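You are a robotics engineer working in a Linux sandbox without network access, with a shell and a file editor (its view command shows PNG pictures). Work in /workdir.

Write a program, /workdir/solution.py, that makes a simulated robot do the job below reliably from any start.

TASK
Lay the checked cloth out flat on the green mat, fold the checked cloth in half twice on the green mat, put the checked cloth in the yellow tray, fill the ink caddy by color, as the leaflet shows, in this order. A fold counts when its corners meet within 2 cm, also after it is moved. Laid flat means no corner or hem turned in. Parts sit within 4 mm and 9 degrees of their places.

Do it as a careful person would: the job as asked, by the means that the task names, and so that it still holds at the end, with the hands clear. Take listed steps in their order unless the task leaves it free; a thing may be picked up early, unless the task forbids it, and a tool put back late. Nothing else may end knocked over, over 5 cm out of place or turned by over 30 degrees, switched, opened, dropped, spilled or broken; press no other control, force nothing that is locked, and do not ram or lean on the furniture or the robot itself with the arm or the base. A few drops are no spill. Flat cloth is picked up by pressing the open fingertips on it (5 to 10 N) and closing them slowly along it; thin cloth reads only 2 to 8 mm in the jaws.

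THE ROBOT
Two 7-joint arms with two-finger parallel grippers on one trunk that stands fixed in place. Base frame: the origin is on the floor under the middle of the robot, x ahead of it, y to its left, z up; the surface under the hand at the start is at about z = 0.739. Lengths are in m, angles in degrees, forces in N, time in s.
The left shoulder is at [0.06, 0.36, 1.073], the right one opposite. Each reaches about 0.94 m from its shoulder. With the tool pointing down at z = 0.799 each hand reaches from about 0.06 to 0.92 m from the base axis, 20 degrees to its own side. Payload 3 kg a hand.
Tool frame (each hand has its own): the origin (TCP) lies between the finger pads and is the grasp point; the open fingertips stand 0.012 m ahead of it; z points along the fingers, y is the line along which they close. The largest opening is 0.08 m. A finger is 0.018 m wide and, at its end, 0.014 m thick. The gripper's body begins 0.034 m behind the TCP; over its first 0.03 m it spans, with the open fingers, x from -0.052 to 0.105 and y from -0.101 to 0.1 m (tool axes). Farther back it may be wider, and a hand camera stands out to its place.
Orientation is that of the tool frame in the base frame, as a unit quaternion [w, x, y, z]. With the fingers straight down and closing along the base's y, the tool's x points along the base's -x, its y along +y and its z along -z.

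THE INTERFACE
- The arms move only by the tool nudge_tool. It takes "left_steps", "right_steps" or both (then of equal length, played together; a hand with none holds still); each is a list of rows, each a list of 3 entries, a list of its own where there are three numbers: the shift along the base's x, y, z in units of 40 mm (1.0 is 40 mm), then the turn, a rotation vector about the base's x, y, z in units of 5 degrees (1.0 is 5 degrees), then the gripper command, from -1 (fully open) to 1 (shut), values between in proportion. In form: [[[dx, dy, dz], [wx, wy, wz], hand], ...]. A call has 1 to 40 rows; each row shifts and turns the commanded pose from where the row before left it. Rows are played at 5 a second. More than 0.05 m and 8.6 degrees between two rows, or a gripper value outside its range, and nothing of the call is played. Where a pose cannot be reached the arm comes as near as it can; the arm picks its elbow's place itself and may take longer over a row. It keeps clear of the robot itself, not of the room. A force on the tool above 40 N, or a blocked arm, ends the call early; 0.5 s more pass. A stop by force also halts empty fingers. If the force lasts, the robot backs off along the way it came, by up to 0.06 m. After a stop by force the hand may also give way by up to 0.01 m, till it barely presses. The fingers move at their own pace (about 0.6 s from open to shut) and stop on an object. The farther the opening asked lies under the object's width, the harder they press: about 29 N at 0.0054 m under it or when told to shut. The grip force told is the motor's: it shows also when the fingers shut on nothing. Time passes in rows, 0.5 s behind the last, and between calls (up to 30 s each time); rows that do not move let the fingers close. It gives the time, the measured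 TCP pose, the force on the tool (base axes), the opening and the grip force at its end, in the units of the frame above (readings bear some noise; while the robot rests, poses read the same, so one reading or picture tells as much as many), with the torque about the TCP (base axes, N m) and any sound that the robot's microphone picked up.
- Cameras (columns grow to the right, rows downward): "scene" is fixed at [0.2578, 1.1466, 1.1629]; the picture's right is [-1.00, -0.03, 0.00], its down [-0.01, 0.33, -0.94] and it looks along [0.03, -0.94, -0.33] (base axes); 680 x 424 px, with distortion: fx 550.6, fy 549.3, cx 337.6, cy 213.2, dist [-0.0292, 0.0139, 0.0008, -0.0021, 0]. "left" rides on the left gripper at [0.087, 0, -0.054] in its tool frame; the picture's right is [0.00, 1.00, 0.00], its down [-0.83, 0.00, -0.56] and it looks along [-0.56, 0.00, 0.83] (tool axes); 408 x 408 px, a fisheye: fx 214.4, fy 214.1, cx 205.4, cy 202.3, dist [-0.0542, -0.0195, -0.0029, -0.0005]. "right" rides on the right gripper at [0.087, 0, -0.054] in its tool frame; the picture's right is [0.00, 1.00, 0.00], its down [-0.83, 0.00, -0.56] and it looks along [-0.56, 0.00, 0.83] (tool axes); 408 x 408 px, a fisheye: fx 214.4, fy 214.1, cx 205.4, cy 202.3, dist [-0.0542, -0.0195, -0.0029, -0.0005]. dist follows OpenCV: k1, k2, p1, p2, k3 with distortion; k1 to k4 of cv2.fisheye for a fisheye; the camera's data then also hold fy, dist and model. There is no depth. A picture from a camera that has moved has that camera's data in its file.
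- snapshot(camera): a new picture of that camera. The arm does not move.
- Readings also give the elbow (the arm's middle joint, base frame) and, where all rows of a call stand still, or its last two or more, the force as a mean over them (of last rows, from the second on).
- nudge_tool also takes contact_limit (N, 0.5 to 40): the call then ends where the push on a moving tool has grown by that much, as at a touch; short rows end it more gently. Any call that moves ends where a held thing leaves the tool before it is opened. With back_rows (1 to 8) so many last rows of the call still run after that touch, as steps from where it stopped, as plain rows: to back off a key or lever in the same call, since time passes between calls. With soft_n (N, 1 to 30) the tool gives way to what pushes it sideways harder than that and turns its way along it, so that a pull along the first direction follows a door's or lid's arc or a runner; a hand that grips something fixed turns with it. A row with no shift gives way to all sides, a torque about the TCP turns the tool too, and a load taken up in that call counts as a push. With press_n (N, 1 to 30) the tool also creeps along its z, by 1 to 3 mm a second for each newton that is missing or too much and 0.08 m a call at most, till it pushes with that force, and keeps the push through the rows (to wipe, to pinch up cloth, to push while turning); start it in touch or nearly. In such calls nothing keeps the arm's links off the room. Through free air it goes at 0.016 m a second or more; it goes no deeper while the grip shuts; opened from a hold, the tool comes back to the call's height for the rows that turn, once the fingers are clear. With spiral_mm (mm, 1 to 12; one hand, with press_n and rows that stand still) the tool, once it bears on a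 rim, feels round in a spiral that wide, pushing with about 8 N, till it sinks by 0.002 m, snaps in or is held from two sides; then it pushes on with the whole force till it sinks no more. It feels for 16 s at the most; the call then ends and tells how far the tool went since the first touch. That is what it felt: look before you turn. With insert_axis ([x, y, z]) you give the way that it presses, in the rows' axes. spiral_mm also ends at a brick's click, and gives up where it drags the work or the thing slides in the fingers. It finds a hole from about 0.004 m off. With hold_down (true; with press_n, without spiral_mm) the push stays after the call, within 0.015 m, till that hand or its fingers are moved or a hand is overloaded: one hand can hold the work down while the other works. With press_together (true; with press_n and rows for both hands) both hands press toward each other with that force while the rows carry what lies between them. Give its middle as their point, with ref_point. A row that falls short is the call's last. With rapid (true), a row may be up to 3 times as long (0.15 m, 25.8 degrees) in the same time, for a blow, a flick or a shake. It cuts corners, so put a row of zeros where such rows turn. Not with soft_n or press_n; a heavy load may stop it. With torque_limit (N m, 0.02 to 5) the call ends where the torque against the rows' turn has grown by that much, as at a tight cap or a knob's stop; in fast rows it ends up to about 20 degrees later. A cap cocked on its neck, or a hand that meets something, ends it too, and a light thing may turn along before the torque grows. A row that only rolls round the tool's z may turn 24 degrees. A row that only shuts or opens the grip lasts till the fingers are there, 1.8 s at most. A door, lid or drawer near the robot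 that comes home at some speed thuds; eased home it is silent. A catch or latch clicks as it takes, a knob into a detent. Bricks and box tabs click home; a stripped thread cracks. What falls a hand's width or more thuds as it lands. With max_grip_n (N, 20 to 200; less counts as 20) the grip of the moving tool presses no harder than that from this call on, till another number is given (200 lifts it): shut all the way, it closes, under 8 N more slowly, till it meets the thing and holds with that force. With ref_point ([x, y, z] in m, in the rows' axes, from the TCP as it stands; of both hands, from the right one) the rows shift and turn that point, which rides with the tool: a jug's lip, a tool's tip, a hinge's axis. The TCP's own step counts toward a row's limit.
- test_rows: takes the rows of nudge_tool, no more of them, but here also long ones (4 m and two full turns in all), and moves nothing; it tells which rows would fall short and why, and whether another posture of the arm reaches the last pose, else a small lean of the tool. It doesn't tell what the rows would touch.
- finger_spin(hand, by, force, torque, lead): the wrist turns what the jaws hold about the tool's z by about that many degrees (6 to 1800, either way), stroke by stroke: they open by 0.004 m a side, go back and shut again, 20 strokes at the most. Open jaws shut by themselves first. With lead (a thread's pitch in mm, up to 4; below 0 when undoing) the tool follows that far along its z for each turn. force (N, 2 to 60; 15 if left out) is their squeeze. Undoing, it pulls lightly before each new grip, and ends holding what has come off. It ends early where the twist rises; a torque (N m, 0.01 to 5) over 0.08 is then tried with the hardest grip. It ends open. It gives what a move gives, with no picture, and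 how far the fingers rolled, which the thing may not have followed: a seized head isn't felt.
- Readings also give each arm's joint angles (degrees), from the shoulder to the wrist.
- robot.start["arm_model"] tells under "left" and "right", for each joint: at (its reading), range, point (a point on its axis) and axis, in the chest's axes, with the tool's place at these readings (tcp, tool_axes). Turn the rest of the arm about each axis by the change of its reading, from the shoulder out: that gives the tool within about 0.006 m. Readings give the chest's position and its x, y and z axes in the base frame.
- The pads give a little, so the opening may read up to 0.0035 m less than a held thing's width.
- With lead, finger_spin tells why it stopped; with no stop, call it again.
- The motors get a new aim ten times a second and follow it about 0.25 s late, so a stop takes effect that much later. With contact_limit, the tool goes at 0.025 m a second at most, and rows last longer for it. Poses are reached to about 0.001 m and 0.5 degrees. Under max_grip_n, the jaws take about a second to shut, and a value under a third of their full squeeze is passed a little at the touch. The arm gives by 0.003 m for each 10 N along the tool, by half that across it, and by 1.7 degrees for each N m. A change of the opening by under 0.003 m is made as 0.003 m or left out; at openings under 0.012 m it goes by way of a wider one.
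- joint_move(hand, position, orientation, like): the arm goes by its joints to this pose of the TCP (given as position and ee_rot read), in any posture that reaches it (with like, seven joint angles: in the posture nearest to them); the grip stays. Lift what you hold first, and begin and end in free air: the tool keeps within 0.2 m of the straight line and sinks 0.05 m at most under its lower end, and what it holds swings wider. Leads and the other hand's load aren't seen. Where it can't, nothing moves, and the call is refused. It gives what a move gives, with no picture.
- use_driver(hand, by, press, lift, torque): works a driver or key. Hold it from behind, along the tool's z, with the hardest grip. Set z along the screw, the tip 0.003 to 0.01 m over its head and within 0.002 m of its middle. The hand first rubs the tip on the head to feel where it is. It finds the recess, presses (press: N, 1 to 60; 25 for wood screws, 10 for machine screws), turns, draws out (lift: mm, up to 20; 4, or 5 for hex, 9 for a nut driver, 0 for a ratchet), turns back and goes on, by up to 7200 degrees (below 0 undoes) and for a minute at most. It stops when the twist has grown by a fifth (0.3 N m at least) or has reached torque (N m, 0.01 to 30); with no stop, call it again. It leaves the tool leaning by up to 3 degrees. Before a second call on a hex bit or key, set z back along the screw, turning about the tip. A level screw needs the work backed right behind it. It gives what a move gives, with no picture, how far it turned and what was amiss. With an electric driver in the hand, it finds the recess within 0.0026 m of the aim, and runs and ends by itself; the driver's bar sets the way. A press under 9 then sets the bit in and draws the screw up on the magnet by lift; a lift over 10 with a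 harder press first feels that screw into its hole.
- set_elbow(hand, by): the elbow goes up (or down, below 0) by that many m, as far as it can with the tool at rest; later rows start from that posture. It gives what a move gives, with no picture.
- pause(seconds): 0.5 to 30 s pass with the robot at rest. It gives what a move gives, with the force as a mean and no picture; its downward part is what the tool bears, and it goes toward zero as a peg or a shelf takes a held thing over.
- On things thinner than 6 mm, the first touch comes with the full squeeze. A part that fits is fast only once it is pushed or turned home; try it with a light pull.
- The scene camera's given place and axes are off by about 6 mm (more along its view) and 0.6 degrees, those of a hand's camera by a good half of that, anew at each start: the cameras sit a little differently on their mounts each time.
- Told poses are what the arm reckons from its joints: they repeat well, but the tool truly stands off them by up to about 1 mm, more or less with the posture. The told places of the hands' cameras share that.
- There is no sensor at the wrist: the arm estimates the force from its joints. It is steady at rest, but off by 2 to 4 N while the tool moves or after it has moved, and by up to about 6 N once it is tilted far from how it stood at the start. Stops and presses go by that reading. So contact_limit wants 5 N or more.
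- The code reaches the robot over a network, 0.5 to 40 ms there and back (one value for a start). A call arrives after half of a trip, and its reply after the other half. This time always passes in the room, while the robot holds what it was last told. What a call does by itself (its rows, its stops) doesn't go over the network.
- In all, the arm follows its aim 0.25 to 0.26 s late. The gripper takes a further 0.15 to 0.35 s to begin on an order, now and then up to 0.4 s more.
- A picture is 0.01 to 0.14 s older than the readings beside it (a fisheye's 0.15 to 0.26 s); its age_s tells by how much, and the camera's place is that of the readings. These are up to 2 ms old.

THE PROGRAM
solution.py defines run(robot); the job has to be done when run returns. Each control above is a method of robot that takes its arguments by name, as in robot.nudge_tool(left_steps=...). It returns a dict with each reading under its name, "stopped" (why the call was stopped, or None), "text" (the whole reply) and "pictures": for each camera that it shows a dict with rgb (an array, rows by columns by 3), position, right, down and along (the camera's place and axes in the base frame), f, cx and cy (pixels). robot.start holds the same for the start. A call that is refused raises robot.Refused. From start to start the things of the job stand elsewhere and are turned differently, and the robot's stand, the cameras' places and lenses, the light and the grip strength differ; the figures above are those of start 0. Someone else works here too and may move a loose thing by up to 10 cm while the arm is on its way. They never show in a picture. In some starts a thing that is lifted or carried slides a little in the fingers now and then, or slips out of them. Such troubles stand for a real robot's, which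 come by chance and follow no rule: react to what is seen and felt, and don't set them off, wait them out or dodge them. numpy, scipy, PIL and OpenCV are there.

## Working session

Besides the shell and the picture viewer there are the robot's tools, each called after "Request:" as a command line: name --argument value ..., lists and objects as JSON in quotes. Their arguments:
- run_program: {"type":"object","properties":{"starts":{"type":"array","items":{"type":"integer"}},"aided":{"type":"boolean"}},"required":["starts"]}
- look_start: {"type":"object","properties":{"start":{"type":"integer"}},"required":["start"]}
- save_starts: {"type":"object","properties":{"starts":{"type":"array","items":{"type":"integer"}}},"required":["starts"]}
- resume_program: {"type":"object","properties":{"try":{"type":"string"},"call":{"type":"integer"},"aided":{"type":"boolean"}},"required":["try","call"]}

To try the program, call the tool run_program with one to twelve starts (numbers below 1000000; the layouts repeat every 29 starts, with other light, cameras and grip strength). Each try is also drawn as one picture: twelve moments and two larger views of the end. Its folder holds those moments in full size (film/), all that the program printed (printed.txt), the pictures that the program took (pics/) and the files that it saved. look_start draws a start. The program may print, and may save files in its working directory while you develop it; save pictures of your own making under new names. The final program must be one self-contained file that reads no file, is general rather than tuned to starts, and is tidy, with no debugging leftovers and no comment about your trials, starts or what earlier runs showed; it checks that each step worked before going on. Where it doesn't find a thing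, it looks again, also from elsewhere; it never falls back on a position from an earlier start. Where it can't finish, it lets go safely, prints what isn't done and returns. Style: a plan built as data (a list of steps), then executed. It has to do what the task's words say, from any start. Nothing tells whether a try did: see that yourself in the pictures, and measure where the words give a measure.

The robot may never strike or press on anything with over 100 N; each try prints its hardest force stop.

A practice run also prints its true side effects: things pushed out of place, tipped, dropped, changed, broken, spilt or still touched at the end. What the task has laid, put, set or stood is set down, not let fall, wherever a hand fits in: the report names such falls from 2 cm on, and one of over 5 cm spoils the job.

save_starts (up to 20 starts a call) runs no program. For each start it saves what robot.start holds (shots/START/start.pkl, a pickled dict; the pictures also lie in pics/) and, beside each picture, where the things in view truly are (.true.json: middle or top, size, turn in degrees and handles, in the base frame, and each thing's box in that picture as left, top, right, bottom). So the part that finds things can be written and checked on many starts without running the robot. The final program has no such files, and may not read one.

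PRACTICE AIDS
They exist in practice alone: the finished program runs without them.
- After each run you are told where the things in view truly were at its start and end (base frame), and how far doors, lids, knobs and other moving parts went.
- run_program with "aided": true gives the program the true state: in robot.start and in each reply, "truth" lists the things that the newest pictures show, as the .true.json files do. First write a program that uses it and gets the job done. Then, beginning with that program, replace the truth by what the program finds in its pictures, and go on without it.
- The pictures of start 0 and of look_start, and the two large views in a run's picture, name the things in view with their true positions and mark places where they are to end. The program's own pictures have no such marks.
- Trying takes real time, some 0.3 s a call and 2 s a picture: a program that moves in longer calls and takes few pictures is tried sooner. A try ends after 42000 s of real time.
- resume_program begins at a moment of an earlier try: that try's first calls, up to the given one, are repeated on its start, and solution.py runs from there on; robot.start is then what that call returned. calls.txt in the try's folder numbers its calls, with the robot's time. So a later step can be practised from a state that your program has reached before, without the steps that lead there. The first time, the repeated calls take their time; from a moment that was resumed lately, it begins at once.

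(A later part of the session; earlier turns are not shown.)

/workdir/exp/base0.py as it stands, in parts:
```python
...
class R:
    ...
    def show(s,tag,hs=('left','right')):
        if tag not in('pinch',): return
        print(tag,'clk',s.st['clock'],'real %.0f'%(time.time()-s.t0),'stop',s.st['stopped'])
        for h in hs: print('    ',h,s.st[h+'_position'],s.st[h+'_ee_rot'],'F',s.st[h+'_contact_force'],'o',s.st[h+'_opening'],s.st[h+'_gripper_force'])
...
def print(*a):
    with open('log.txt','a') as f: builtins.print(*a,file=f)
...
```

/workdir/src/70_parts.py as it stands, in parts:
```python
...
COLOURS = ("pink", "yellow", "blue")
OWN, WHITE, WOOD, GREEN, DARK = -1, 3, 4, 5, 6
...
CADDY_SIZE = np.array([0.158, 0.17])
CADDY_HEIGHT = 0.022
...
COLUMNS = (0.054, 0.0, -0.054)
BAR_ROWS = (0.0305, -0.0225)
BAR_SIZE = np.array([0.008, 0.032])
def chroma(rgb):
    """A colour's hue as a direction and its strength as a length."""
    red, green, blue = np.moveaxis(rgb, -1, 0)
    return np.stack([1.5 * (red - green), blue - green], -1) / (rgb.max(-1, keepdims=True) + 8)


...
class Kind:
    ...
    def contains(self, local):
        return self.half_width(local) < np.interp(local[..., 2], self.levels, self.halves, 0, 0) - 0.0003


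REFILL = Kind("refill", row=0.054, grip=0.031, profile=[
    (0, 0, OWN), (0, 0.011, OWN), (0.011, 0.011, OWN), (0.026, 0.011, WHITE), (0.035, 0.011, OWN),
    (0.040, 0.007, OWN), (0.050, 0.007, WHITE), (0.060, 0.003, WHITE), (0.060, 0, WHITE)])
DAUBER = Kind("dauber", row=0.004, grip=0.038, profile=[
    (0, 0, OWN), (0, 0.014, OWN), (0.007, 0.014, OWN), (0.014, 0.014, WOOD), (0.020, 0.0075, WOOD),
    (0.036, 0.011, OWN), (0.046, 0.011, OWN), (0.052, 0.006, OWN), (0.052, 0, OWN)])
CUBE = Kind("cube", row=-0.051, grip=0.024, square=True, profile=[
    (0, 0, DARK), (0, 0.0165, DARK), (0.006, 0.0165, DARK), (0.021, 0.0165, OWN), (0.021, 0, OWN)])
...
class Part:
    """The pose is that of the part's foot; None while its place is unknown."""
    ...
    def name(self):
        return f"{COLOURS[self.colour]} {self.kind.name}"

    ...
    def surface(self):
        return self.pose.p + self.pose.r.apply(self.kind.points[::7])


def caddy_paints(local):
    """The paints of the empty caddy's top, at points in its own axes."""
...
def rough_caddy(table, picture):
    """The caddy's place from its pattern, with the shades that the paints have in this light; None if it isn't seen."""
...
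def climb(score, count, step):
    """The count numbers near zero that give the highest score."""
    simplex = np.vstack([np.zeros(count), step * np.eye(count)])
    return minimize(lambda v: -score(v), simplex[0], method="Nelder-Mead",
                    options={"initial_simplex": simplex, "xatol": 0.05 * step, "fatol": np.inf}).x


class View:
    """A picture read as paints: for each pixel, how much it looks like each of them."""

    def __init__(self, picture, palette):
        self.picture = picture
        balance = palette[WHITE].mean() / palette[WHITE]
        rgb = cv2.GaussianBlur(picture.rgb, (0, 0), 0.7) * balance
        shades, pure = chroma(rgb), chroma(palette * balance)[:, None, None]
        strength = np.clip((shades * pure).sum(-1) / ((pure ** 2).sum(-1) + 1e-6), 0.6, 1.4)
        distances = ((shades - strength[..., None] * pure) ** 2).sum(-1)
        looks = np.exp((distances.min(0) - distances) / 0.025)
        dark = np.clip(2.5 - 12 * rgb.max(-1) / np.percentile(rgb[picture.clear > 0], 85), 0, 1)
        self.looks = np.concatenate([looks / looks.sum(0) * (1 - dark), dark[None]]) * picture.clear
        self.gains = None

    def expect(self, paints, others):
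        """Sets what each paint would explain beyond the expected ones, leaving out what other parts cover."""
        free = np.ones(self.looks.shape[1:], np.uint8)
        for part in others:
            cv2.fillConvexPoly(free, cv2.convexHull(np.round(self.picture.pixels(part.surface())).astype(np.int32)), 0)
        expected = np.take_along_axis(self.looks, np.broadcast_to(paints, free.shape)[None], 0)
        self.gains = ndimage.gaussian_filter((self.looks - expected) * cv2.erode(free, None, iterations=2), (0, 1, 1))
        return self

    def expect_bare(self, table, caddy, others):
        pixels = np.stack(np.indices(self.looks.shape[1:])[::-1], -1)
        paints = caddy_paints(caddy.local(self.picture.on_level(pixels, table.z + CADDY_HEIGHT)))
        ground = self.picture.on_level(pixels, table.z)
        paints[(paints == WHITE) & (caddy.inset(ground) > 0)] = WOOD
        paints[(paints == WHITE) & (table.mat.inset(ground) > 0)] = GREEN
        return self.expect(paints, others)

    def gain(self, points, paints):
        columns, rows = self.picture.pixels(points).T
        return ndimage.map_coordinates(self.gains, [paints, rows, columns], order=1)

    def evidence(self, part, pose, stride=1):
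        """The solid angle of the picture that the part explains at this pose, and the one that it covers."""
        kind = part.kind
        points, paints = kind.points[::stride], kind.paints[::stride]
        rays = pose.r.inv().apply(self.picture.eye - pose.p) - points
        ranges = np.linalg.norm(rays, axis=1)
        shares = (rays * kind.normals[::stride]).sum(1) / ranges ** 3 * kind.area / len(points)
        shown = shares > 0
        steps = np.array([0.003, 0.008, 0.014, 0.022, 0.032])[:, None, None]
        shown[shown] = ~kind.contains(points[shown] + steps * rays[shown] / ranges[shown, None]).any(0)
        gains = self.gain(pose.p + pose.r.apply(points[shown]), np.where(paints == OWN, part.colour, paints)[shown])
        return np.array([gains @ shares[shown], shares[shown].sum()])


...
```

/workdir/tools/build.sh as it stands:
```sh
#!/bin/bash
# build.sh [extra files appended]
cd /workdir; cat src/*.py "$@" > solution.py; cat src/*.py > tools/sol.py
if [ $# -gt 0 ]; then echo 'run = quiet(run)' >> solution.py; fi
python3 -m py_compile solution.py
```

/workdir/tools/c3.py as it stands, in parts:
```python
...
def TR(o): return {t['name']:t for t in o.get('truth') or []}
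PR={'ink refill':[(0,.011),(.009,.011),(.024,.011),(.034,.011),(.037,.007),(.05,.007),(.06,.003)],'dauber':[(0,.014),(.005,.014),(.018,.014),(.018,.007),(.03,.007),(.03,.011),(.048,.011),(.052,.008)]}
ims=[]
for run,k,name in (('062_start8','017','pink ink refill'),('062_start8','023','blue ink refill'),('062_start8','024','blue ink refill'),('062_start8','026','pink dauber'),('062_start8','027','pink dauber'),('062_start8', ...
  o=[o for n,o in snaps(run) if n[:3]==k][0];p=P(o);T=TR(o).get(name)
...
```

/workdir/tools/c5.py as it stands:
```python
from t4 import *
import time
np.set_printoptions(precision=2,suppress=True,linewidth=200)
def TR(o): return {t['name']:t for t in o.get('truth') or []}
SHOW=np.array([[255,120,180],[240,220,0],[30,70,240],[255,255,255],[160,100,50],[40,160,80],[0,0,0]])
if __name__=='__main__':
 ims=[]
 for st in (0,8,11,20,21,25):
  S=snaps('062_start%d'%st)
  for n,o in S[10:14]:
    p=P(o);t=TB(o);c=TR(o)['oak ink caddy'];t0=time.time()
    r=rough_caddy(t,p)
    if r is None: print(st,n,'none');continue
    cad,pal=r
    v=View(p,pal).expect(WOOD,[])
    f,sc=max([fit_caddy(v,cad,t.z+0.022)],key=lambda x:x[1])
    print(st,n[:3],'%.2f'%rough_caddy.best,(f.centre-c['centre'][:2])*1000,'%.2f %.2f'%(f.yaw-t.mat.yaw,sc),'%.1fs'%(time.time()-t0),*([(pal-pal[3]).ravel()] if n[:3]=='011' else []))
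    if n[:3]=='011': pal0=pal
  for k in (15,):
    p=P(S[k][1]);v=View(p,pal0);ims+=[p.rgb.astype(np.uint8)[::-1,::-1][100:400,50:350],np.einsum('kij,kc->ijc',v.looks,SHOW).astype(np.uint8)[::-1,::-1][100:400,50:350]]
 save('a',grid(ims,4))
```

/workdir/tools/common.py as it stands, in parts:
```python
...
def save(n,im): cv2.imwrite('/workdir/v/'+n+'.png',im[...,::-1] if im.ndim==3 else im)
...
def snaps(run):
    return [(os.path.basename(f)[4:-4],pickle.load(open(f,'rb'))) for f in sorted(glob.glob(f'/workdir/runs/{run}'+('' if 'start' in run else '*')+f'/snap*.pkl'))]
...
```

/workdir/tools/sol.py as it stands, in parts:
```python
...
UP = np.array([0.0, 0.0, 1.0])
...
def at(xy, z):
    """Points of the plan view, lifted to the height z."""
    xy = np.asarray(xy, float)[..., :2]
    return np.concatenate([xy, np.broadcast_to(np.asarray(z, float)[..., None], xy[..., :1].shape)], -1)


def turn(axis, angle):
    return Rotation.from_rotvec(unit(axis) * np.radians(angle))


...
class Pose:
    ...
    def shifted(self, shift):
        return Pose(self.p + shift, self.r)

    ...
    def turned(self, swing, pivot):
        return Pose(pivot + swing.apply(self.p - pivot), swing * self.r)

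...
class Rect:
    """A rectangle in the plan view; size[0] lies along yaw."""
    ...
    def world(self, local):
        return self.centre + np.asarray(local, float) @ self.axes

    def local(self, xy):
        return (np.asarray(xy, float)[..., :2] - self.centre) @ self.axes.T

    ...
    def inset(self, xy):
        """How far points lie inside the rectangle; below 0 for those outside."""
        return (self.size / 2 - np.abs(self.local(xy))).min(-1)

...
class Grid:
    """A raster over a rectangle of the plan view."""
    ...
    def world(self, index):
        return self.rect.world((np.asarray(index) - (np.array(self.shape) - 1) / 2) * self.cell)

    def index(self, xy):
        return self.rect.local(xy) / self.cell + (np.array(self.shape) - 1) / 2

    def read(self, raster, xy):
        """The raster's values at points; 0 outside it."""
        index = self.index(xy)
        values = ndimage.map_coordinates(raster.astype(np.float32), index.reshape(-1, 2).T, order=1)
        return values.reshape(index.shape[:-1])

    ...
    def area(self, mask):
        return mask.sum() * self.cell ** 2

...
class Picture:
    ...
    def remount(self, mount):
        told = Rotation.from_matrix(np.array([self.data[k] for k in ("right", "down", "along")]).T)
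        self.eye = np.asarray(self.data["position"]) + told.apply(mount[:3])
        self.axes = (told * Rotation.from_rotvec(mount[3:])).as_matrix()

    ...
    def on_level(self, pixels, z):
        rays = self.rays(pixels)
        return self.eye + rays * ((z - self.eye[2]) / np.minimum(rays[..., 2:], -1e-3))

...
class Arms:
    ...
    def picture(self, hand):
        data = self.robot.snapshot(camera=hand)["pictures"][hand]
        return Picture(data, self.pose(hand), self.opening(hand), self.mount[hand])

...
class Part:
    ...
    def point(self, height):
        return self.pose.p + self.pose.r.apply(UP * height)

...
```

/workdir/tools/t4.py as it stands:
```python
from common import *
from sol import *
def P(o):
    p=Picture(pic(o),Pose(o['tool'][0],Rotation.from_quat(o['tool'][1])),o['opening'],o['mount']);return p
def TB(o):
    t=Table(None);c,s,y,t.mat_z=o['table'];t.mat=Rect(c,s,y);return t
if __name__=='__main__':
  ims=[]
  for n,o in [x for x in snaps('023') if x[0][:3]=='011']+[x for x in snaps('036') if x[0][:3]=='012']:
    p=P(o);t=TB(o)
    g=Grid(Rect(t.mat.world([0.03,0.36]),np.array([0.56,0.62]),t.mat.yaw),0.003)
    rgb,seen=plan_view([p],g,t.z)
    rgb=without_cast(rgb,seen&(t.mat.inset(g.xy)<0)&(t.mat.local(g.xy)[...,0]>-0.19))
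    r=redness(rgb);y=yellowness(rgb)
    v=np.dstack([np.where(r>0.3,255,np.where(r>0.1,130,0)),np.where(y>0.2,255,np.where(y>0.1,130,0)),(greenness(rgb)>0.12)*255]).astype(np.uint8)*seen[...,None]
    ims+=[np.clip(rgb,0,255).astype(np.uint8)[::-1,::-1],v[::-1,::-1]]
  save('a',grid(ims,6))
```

View /workdir/v/a.png

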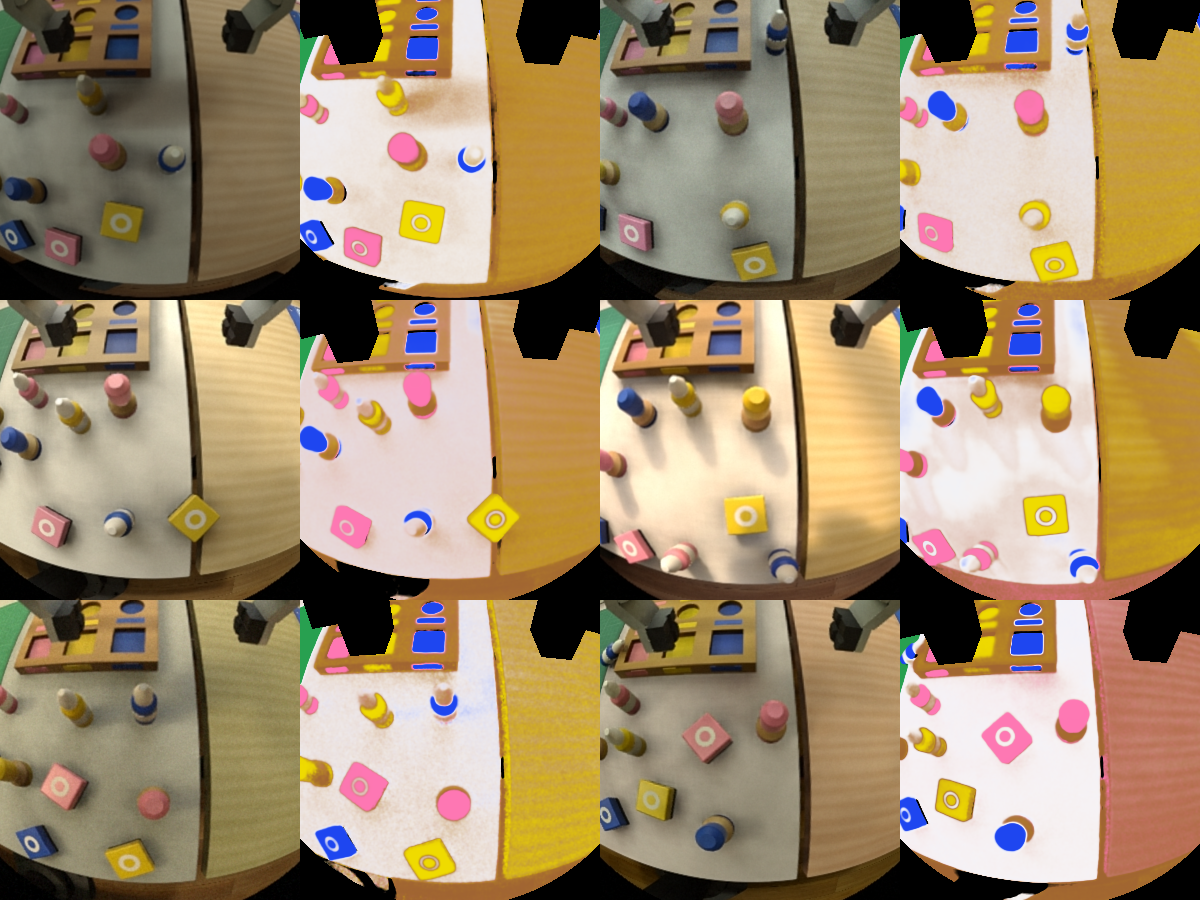

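```bash
cd /workdir && python3 - <<'E'
s=open('src/70_parts.py').read()
i=s.index('class View:')
s=s[:i]+'''class View:
    """A picture read as paints: for each pixel, how much it looks like each of them or like its surroundings."""

    def __init__(self, picture, palette):
        self.picture = picture
        balance = palette[WHITE].mean() / palette[WHITE]
        rgb = cv2.GaussianBlur(picture.rgb, (0, 0), 0.7) * balance
        shades, pure = chroma(rgb), chroma(palette * balance)[:, None, None]
        strength = np.clip((shades * pure).sum(-1) / ((pure ** 2).sum(-1) + 1e-6), 0.7, 1.4)
        surroundings = chroma(cv2.medianBlur(picture.rgb.astype(np.uint8), 141) * balance)
        distances = ((shades - np.concatenate([strength[..., None] * pure, surroundings[None]])) ** 2).sum(-1)
        looks = np.exp((distances.min(0) - distances) / 0.025)
        dark = np.clip(2.5 - 12 * rgb.max(-1) / np.percentile(rgb[picture.clear > 0], 85), 0, 1)
        self.looks = np.insert(looks * (1 - dark), DARK, dark, 0) * picture.clear
        self.gains = None

    def expect(self, paints, others=()):
        """Sets what each paint would explain beyond the expected ones, leaving out what other parts cover."""
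        free = np.ones(self.looks.shape[1:], np.uint8)
        for part in others:
            cv2.fillConvexPoly(free, cv2.convexHull(np.round(self.picture.pixels(part.surface())).astype(np.int32)), 0)
        expected = np.take_along_axis(self.looks, np.broadcast_to(paints, free.shape)[None], 0)
        self.free = cv2.erode(free, None, iterations=2) * self.picture.clear
        self.gains = ndimage.gaussian_filter((self.looks - np.maximum(expected, self.looks[-1])) * self.free, (0, 1, 1))
        return self

    def expect_bare(self, table, caddy, others=()):
        pixels = np.stack(np.indices(self.looks.shape[1:])[::-1], -1)
        paints = caddy_paints(caddy.local(self.picture.on_level(pixels, table.z + CADDY_HEIGHT)))
        ground = self.picture.on_level(pixels, table.z)
        paints[(paints == WHITE) & (caddy.inset(ground) > 0)] = WOOD
        paints[(paints == WHITE) & (table.mat.inset(ground) > 0)] = GREEN
        return self.expect(paints, others)

    def gain(self, points, paints):
        columns, rows = np.moveaxis(self.picture.pixels(points), -1, 0)
        return ndimage.map_coordinates(self.gains, np.broadcast_arrays(paints, rows, columns), order=1)

    def shows(self, points):
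        columns, rows = np.moveaxis(self.picture.pixels(points), -1, 0)
        return ndimage.map_coordinates(self.free, [rows, columns], order=0) > 0

    def evidence(self, part, pose, stride=1):
        """The area of the part that the picture bears out at this pose, and the area that it ought to show."""
        kind = part.kind
        points, paints = kind.points[::stride], kind.paints[::stride]
        rays = pose.r.inv().apply(self.picture.eye - pose.p) - points
        rays /= np.linalg.norm(rays, axis=1, keepdims=True)
        shares = (rays * kind.normals[::stride]).sum(1) * kind.area / len(points)
        shown = shares > 0
        steps = np.array([0.003, 0.008, 0.014, 0.022, 0.032])[:, None, None]
        shown[shown] = ~kind.contains(points[shown] + steps * rays[shown]).any(0)
        points, paints, shares = pose.p + pose.r.apply(points[shown]), paints[shown], shares[shown]
        gains = self.gain(points, np.where(paints == OWN, part.colour, paints))
        return np.array([gains @ shares, shares[(paints == OWN) & self.shows(points)].sum()])

    def bars(self, caddy, z):
        """The caddy's coloured bars that show whole: their middles on the caddy and in the picture."""
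        found = []
        for (colour, column), row in product(enumerate(COLUMNS), BAR_ROWS):
            middle = caddy.world([row, column])
            for _ in range(3):
                grid = Grid(Rect(middle, BAR_SIZE + 0.008, caddy.yaw), 0.0005)
                weights = np.maximum(self.gain(at(grid.xy, z), colour), 1e-6)
                middle = np.average(grid.xy.reshape(-1, 2), 0, weights.ravel())
            if self.shows(at(grid.xy, z)).all() and grid.area(weights > 0.1) > 0.55 * BAR_SIZE.prod():
                found.append([[row, column], self.picture.pixels(at(middle, z))])
        return np.reshape(found, (-1, 2, 2)).swapaxes(0, 1)


def fit_caddy(views, caddy, z, mount=None):
    """The caddy's place, fitted to its bars, and the camera's mount if one is given. None if the bars don't agree."""
    bars = [view.bars(caddy, z) for view in views]

    def unpack(v):
        change = np.zeros(6) if mount is None else mount + v[3:] * ([0.002] * 3 + [0.005] * 3)
        return Rect(caddy.centre + v[:2] / 100, CADDY_SIZE, caddy.yaw + v[2]), change

    def misses(v):
        moved, remounted = unpack(v)
        for view in views if mount is not None else ():
            view.picture.remount(remounted)
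        return np.concatenate([view.picture.pixels(at(moved.world(spots), z)) - pixels
                               for view, (spots, pixels) in zip(views, bars)]).ravel()

    v = np.zeros(3 if mount is None else 9)
    if len(misses(v)) < 2 * len(v):
        return None
    v = least_squares(lambda v: np.r_[misses(v), 0.2 * v], v, loss="soft_l1", f_scale=0.5).x
    fit_caddy.rms = np.sqrt(np.mean(misses(v) ** 2)), len(misses(v)) // 2
    return unpack(v) if np.median(np.abs(misses(v))) < 1.5 else None


def fit_part(views, part, pose, freedoms, stride=1):
    """The best pose near the given one, moved along the freedoms (rows of a shift and a turn), and its evidence."""
    middle = pose.p + pose.r.apply(UP * part.kind.height / 2)

    def moved(v):
        change = v @ freedoms
        return pose.turned(Rotation.from_rotvec(change[3:] * 0.05), middle).shifted(change[:3] / 1000)

    def evidence(v):
        return sum(view.evidence(part, moved(v), stride) for view in views)

    best = climb(lambda v: evidence(v)[0], len(freedoms), 2.0 if stride == 1 else 6.0)
    return moved(best), evidence(best)
'''
open('src/70_parts.py','w').write(s)
E
tools/build.sh; cd tools; cat > c6.py <<'E'
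from c5 import *
import sys
KN={'ink refill':REFILL,'dauber':DAUBER,'ink cube':CUBE}
def tparts(T):
  out={}
  for n,t in T.items():
    c,_,k=n.partition(' ')
    if k in KN and c in COLOURS and t['tilt']<8: out[n]=Part(KN[k],COLOURS.index(c),Pose(np.array(t['centre'])-UP*KN[k].height/2,turn(UP,t['yaw'])))
  return out
def calib(S):
  t=TB(S[10][1]);ps=[P(o) for n,o in S[10:14]];cad,pal=rough_caddy(t,ps[0])
  vs=[View(p,pal).expect(WOOD) for p in ps];m0=S[10][1]['mount']
  cad,m=fit_caddy(vs,cad,t.z+0.022,m0)
  return t,cad,pal,m,m0
if __name__=='__main__':
 for st in map(int,sys.argv[1:]):
  S=snaps('062_start%d'%st);t,cad,pal,m,m0=calib(S)
  print(st,(cad.centre-TR(S[10][1])['oak ink caddy']['centre'][:2])*1000,np.array(fit_caddy.rms),m0*1000,m*1000)
  E={'cad':[],'pick':[],'held':[]}
  for n,o in S[16:]:
    o['mount']=m;p=P(o);T=TR(o);parts=tparts(T);v=View(p,pal)
    if 'oak ink caddy' in T and cad.inset(p.tool.p)>0:
      r=fit_caddy([v.expect(WOOD,parts.values())],cad,t.z+0.022)
      if r: cad=r[0];E['cad'].append(np.r_[(cad.centre-T['oak ink caddy']['centre'][:2])*1000,fit_caddy.rms])
    if not parts: continue
    k=min(parts,key=lambda k:np.linalg.norm((parts[k].pose.p-p.tool.p)[:2]));q=parts[k]
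    if np.linalg.norm((q.pose.p-p.tool.p)[:2])>0.006: continue
    held=p.tool.p[2]-q.pose.p[2]<0.05
    v.expect_bare(t,cad,[x for x in parts.values() if x is not q])
    f=np.eye(6)[[0,1,5] if q.kind.square else [0,1]]
    pose,ev=fit_part([v],q,q.pose.shifted([0.001,-0.001,0]),f)
    d=p.tool.r.inv().apply(pose.p-q.pose.p)*1000
    E['held' if held else 'pick'].append('%s%s%s(%.1f,%.1f|%.2f)'%('*'*int(cad.inset(q.pose.p)>0 and not held),k[0],q.kind.name[0],d[0],d[1],ev[0]/max(ev[1],1e-9)))
  c=np.array(E['cad']);print(' caddy n',len(c),c.mean(0),c.std(0));print(' pick',*E['pick']);print(' held',*E['held'])
E
for s in 0 8 11 20 21 25; do python3 c6.py $s > /tmp/o$s 2>&1 & done; wait; cat /tmp/o0 /tmp/o8 /tmp/o11 /tmp/o20 /tmp/o21 /tmp/o25; nproc
```

```text
0 [1.46 0.21] [ 0.3 24. ] [-1.9   2.64 -0.16 -7.26 -4.61 -4.37] [ -1.24   2.85  -0.87  -8.54 -12.    18.38]
 caddy n 7 [1.   0.3  0.34 4.29] [0.97 0.43 0.06 1.03]
 pick pr(-1.4,0.3|0.19) *pr(-2.6,0.5|-0.44) yr(-1.2,-0.4|0.17) *yr(-5.0,-0.3|-0.29) br(-1.1,0.4|0.38) *br(-2.9,0.1|-0.24) pd(-1.0,-0.2|1.42) *pd(-2.1,-0.1|0.27) yd(-1.2,1.0|1.31) *yd(5.7,0.2|0.11) bd(-2.3,0.7|0.97) *bd(-1.6,-0.6|0.32) pc(-3.1,0.2|0.73)
 held pr(-1.8,-0.4|0.27) yr(-2.4,0.6|0.03) br(-1.6,0.2|-0.29) pd(-0.1,-0.5|0.40) yd(-1.2,-0.7|0.42) bd(0.2,-1.6|0.21)
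8 [ 0.51 -1.09] [ 0.71 24.  ] [-4.16  1.37  1.43 -0.35  0.96 10.86] [  0.3   -0.61   1.38  -8.13 -10.43  -9.09]
 caddy n 9 [ 0.59 -0.63  0.42  4.  ] [0.63 0.69 0.13 1.05]
 pick pr(-0.4,-0.1|0.60) *pr(-2.1,0.5|-0.45) yr(-0.8,0.7|0.76) *yr(-3.0,-0.4|-0.58) br(0.3,1.0|0.11) *br(-2.2,1.1|-0.54) pd(1.1,-0.1|1.47) *pd(-0.8,-0.1|0.57) yd(1.0,0.5|1.37) *yd(1.3,1.2|0.44) bd(2.4,-0.3|1.10) *bd(0.4,0.3|0.18) pc(-0.8,1.9|0.78) *pc(-2.2,1.3|0.19) yc(-0.9,2.0|0.59) *yc(-2.8,0.1|0.06) bc(0.8,1.0|0.58) *bc(-5.1,0.7|0.26)
 held pr(-1.3,0.5|0.34) yr(-2.5,1.0|0.17) br(-1.1,0.4|0.04) pd(1.4,1.5|0.77) yd(0.1,1.0|0.62) bd(0.2,1.2|0.41) bd(0.8,-0.0|1.14) pc(-2.6,1.7|0.59) pc(-0.5,1.1|0.33) yc(-1.7,0.7|0.28) yc(0.6,-1.9|0.12) bc(-0.9,3.4|0.72) bc(-0.8,0.9|0.25)
11 [ 0.48 -0.13] [ 0.4 24. ] [-3.49  1.7   0.57  5.14  2.16 10.87] [-1.44 -0.88 -1.33  1.18 -0.27 -2.67]
 caddy n 8 [ 0.77 -0.22  0.47  4.62] [0.43 0.33 0.21 0.86]
 pick pr(0.2,-0.9|0.56) *pr(-2.0,0.7|-0.37) yr(-0.8,-0.2|0.58) *yr(-3.3,0.1|-0.61) br(-1.1,1.4|0.35) *br(-2.7,-0.1|-0.44) pd(0.5,-0.5|1.39) *pd(1.1,-0.2|0.55) yd(0.2,0.6|1.33) *yd(-1.1,0.3|0.56) bd(-0.4,-0.3|1.05) *bd(-0.5,-0.4|0.45) pc(-0.8,0.5|0.82) *pc(-0.7,0.2|0.15) yc(-1.1,-0.4|0.80) *yc(-1.0,-0.5|-0.15) bc(1.0,-0.3|0.78) *bc(-5.0,-0.1|0.12)
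 held pr(-1.8,-0.7|0.25) yr(-1.1,10.9|-0.27) yr(-46.2,-30.4|0.00) br(-1.6,0.7|0.07) pd(0.1,0.2|0.84) yd(0.7,-0.7|0.39) yd(2.0,-2.5|0.63) bd(0.5,0.0|0.37) bd(0.4,0.2|1.04) pc(-0.2,-0.5|0.77) yc(-0.7,-1.0|0.18) yc(2.4,1.5|0.07) bc(-0.5,-1.9|0.73) bc(0.6,-0.3|0.25)
20 [ 1.34 -0.07] [ 0.82 24.  ] [  1.66  -0.48   3.27 -10.42   3.21  -1.55] [  2.34   0.52   3.43  -6.5    4.78 -21.02]
 caddy n 9 [1.23 0.53 0.33 4.  ] [1.15 0.58 0.1  1.05]
 pick pr(-0.7,1.9|0.46) *pr(-1.7,2.0|-0.57) yr(-0.5,2.2|0.63) *yr(-2.7,2.3|-0.62) br(-0.7,2.2|-0.29) *br(-2.4,2.5|-0.51) pd(0.5,0.2|1.33) *pd(1.0,1.4|0.14) yd(0.7,1.3|1.39) *yd(-8.5,1.9|0.54) bd(-0.6,0.9|1.06) *bd(-0.9,1.5|0.27) pc(0.3,1.3|0.72) *pc(0.1,1.5|0.23) yc(0.4,1.0|0.75) *yc(-0.7,1.0|0.15) bc(-0.8,1.6|0.67) *bc(-2.8,1.1|0.16)
 held pr(-1.8,2.3|0.13) yr(-2.2,2.8|0.07) br(-2.1,-0.6|-0.23) pd(-0.5,1.6|0.73) pd(-0.3,2.0|1.11) yd(9.1,2.0|0.24) bd(0.4,1.9|0.22) pc(-0.8,2.4|0.84) yc(-1.2,2.7|0.43) bc(-0.2,2.6|0.74)
21 [ 1.13 -0.22] [ 0.28 24.  ] [ 5.64  0.98  3.17  6.63 -4.44 -8.44] [  3.99  -3.33   3.1  -11.06  -2.17  -1.51]
 caddy n 9 [-0.01  0.35  0.69  3.78] [0.36 0.39 0.16 0.79]
 pick pr(-0.3,-0.2|0.76) *pr(-0.5,0.4|-0.42) yr(-0.3,-0.2|0.46) *yr(-3.7,-0.7|-0.52) br(-0.9,0.2|0.17) *br(-3.9,0.4|-0.30) pd(1.0,-0.2|1.37) *pd(1.3,-0.3|0.25) yd(0.5,-0.5|1.39) *yd(-1.2,1.1|0.39) bd(0.1,-0.1|1.02) *bd(0.9,-0.4|0.32) pc(0.3,0.1|0.77) *pc(1.0,-0.6|0.21) yc(1.7,-0.8|0.79) *yc(-0.7,-0.4|-0.00) bc(1.2,-0.0|0.74) *bc(-3.5,0.1|0.20)
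 held pr(-0.3,-0.7|0.21) yr(-1.1,-0.1|0.09) yr(-2.3,-4.0|-0.44) br(-1.3,-2.2|-0.02) br(-0.1,0.9|-0.44) pd(1.5,-0.5|0.80) pd(1.3,-0.8|0.73) yd(1.3,-0.0|0.59) yd(1.9,-1.7|0.36) bd(1.7,-0.4|0.57) bd(1.1,-0.1|0.68) pc(1.1,0.7|0.54) pc(1.0,-0.4|0.34) yc(2.3,2.8|0.30) yc(2.2,-0.2|0.17) bc(-1.3,-0.6|0.76) bc(0.1,-0.9|0.30)
25 [0.43 0.37] [ 0.33 24.  ] [-0.43  3.96  5.94  5.67  5.81 10.42] [ 0.78  4.25  1.77  9.48  3.11 10.97]
 caddy n 10 [ 0.83 -0.35  0.31  4.3 ] [0.48 0.44 0.1  0.9 ]
 pick pr(-1.0,1.4|0.13) *pr(-2.7,-0.2|-0.21) yr(-0.0,-0.6|0.46) *yr(-3.6,0.9|-0.46) yd(0.5,1.5|1.16) *yd(-18.1,-0.0|0.42) bd(0.1,-0.0|1.01)
 held pr(-1.9,-0.8|0.18) yr(-5.7,10.6|-0.11) yr(-58.6,30.8|0.00) yd(9.0,-2.0|-0.07) yd(-3.1,3.1|-0.49)
2
```

```bash
cd /workdir/tools; cat > c7.py <<'E'
from c6 import *
ims=[]
for st in (0,11,20,25):
  S=snaps('062_start%d'%st);t,cad,pal,m,m0=calib(S);row=[];done=set()
  for n,o in S[16:]:
    p=P(o);T=TR(o);parts=tparts(T)
    if not parts: continue
    k=min(parts,key=lambda k:np.linalg.norm((parts[k].pose.p-p.tool.p)[:2]));q=parts[k]
    if np.linalg.norm((q.pose.p-p.tool.p)[:2])>0.006: continue
    mode='held' if p.tool.p[2]-q.pose.p[2]<0.05 else 'in' if cad.inset(q.pose.p)>0 else 'pick'
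    if (k,mode) in done or (k,mode) not in (('pink ink refill','pick'),('yellow ink refill','held'),('yellow ink refill','in'),('blue ink refill','pick'),('yellow dauber','held'),('yellow dauber','in'),('yellow ink cube','held'),('yellow ink cube','in')): continue
    done.add((k,mode));v=View(p,pal);u,w=p.pixels(q.point(q.kind.height/2)).astype(int)
    A=np.clip((p.rgb/255)**0.7*300,0,255);B=np.einsum('kij,kc->ijc',v.looks[:7]/np.maximum(v.looks.sum(0),1),SHOW)+v.looks[7,...,None]/np.maximum(v.looks.sum(0),1)[...,None]*128
    row.append(np.vstack([cv2.resize(X[w-60:w+60,u-50:u+50].astype(np.uint8)[::-1,::-1],None,fx=1.3,fy=1.3) for X in (A,B)]))
  ims+=row
save('a',grid(ims,10))
E
python3 c7.py
```

```text
(no output)
```

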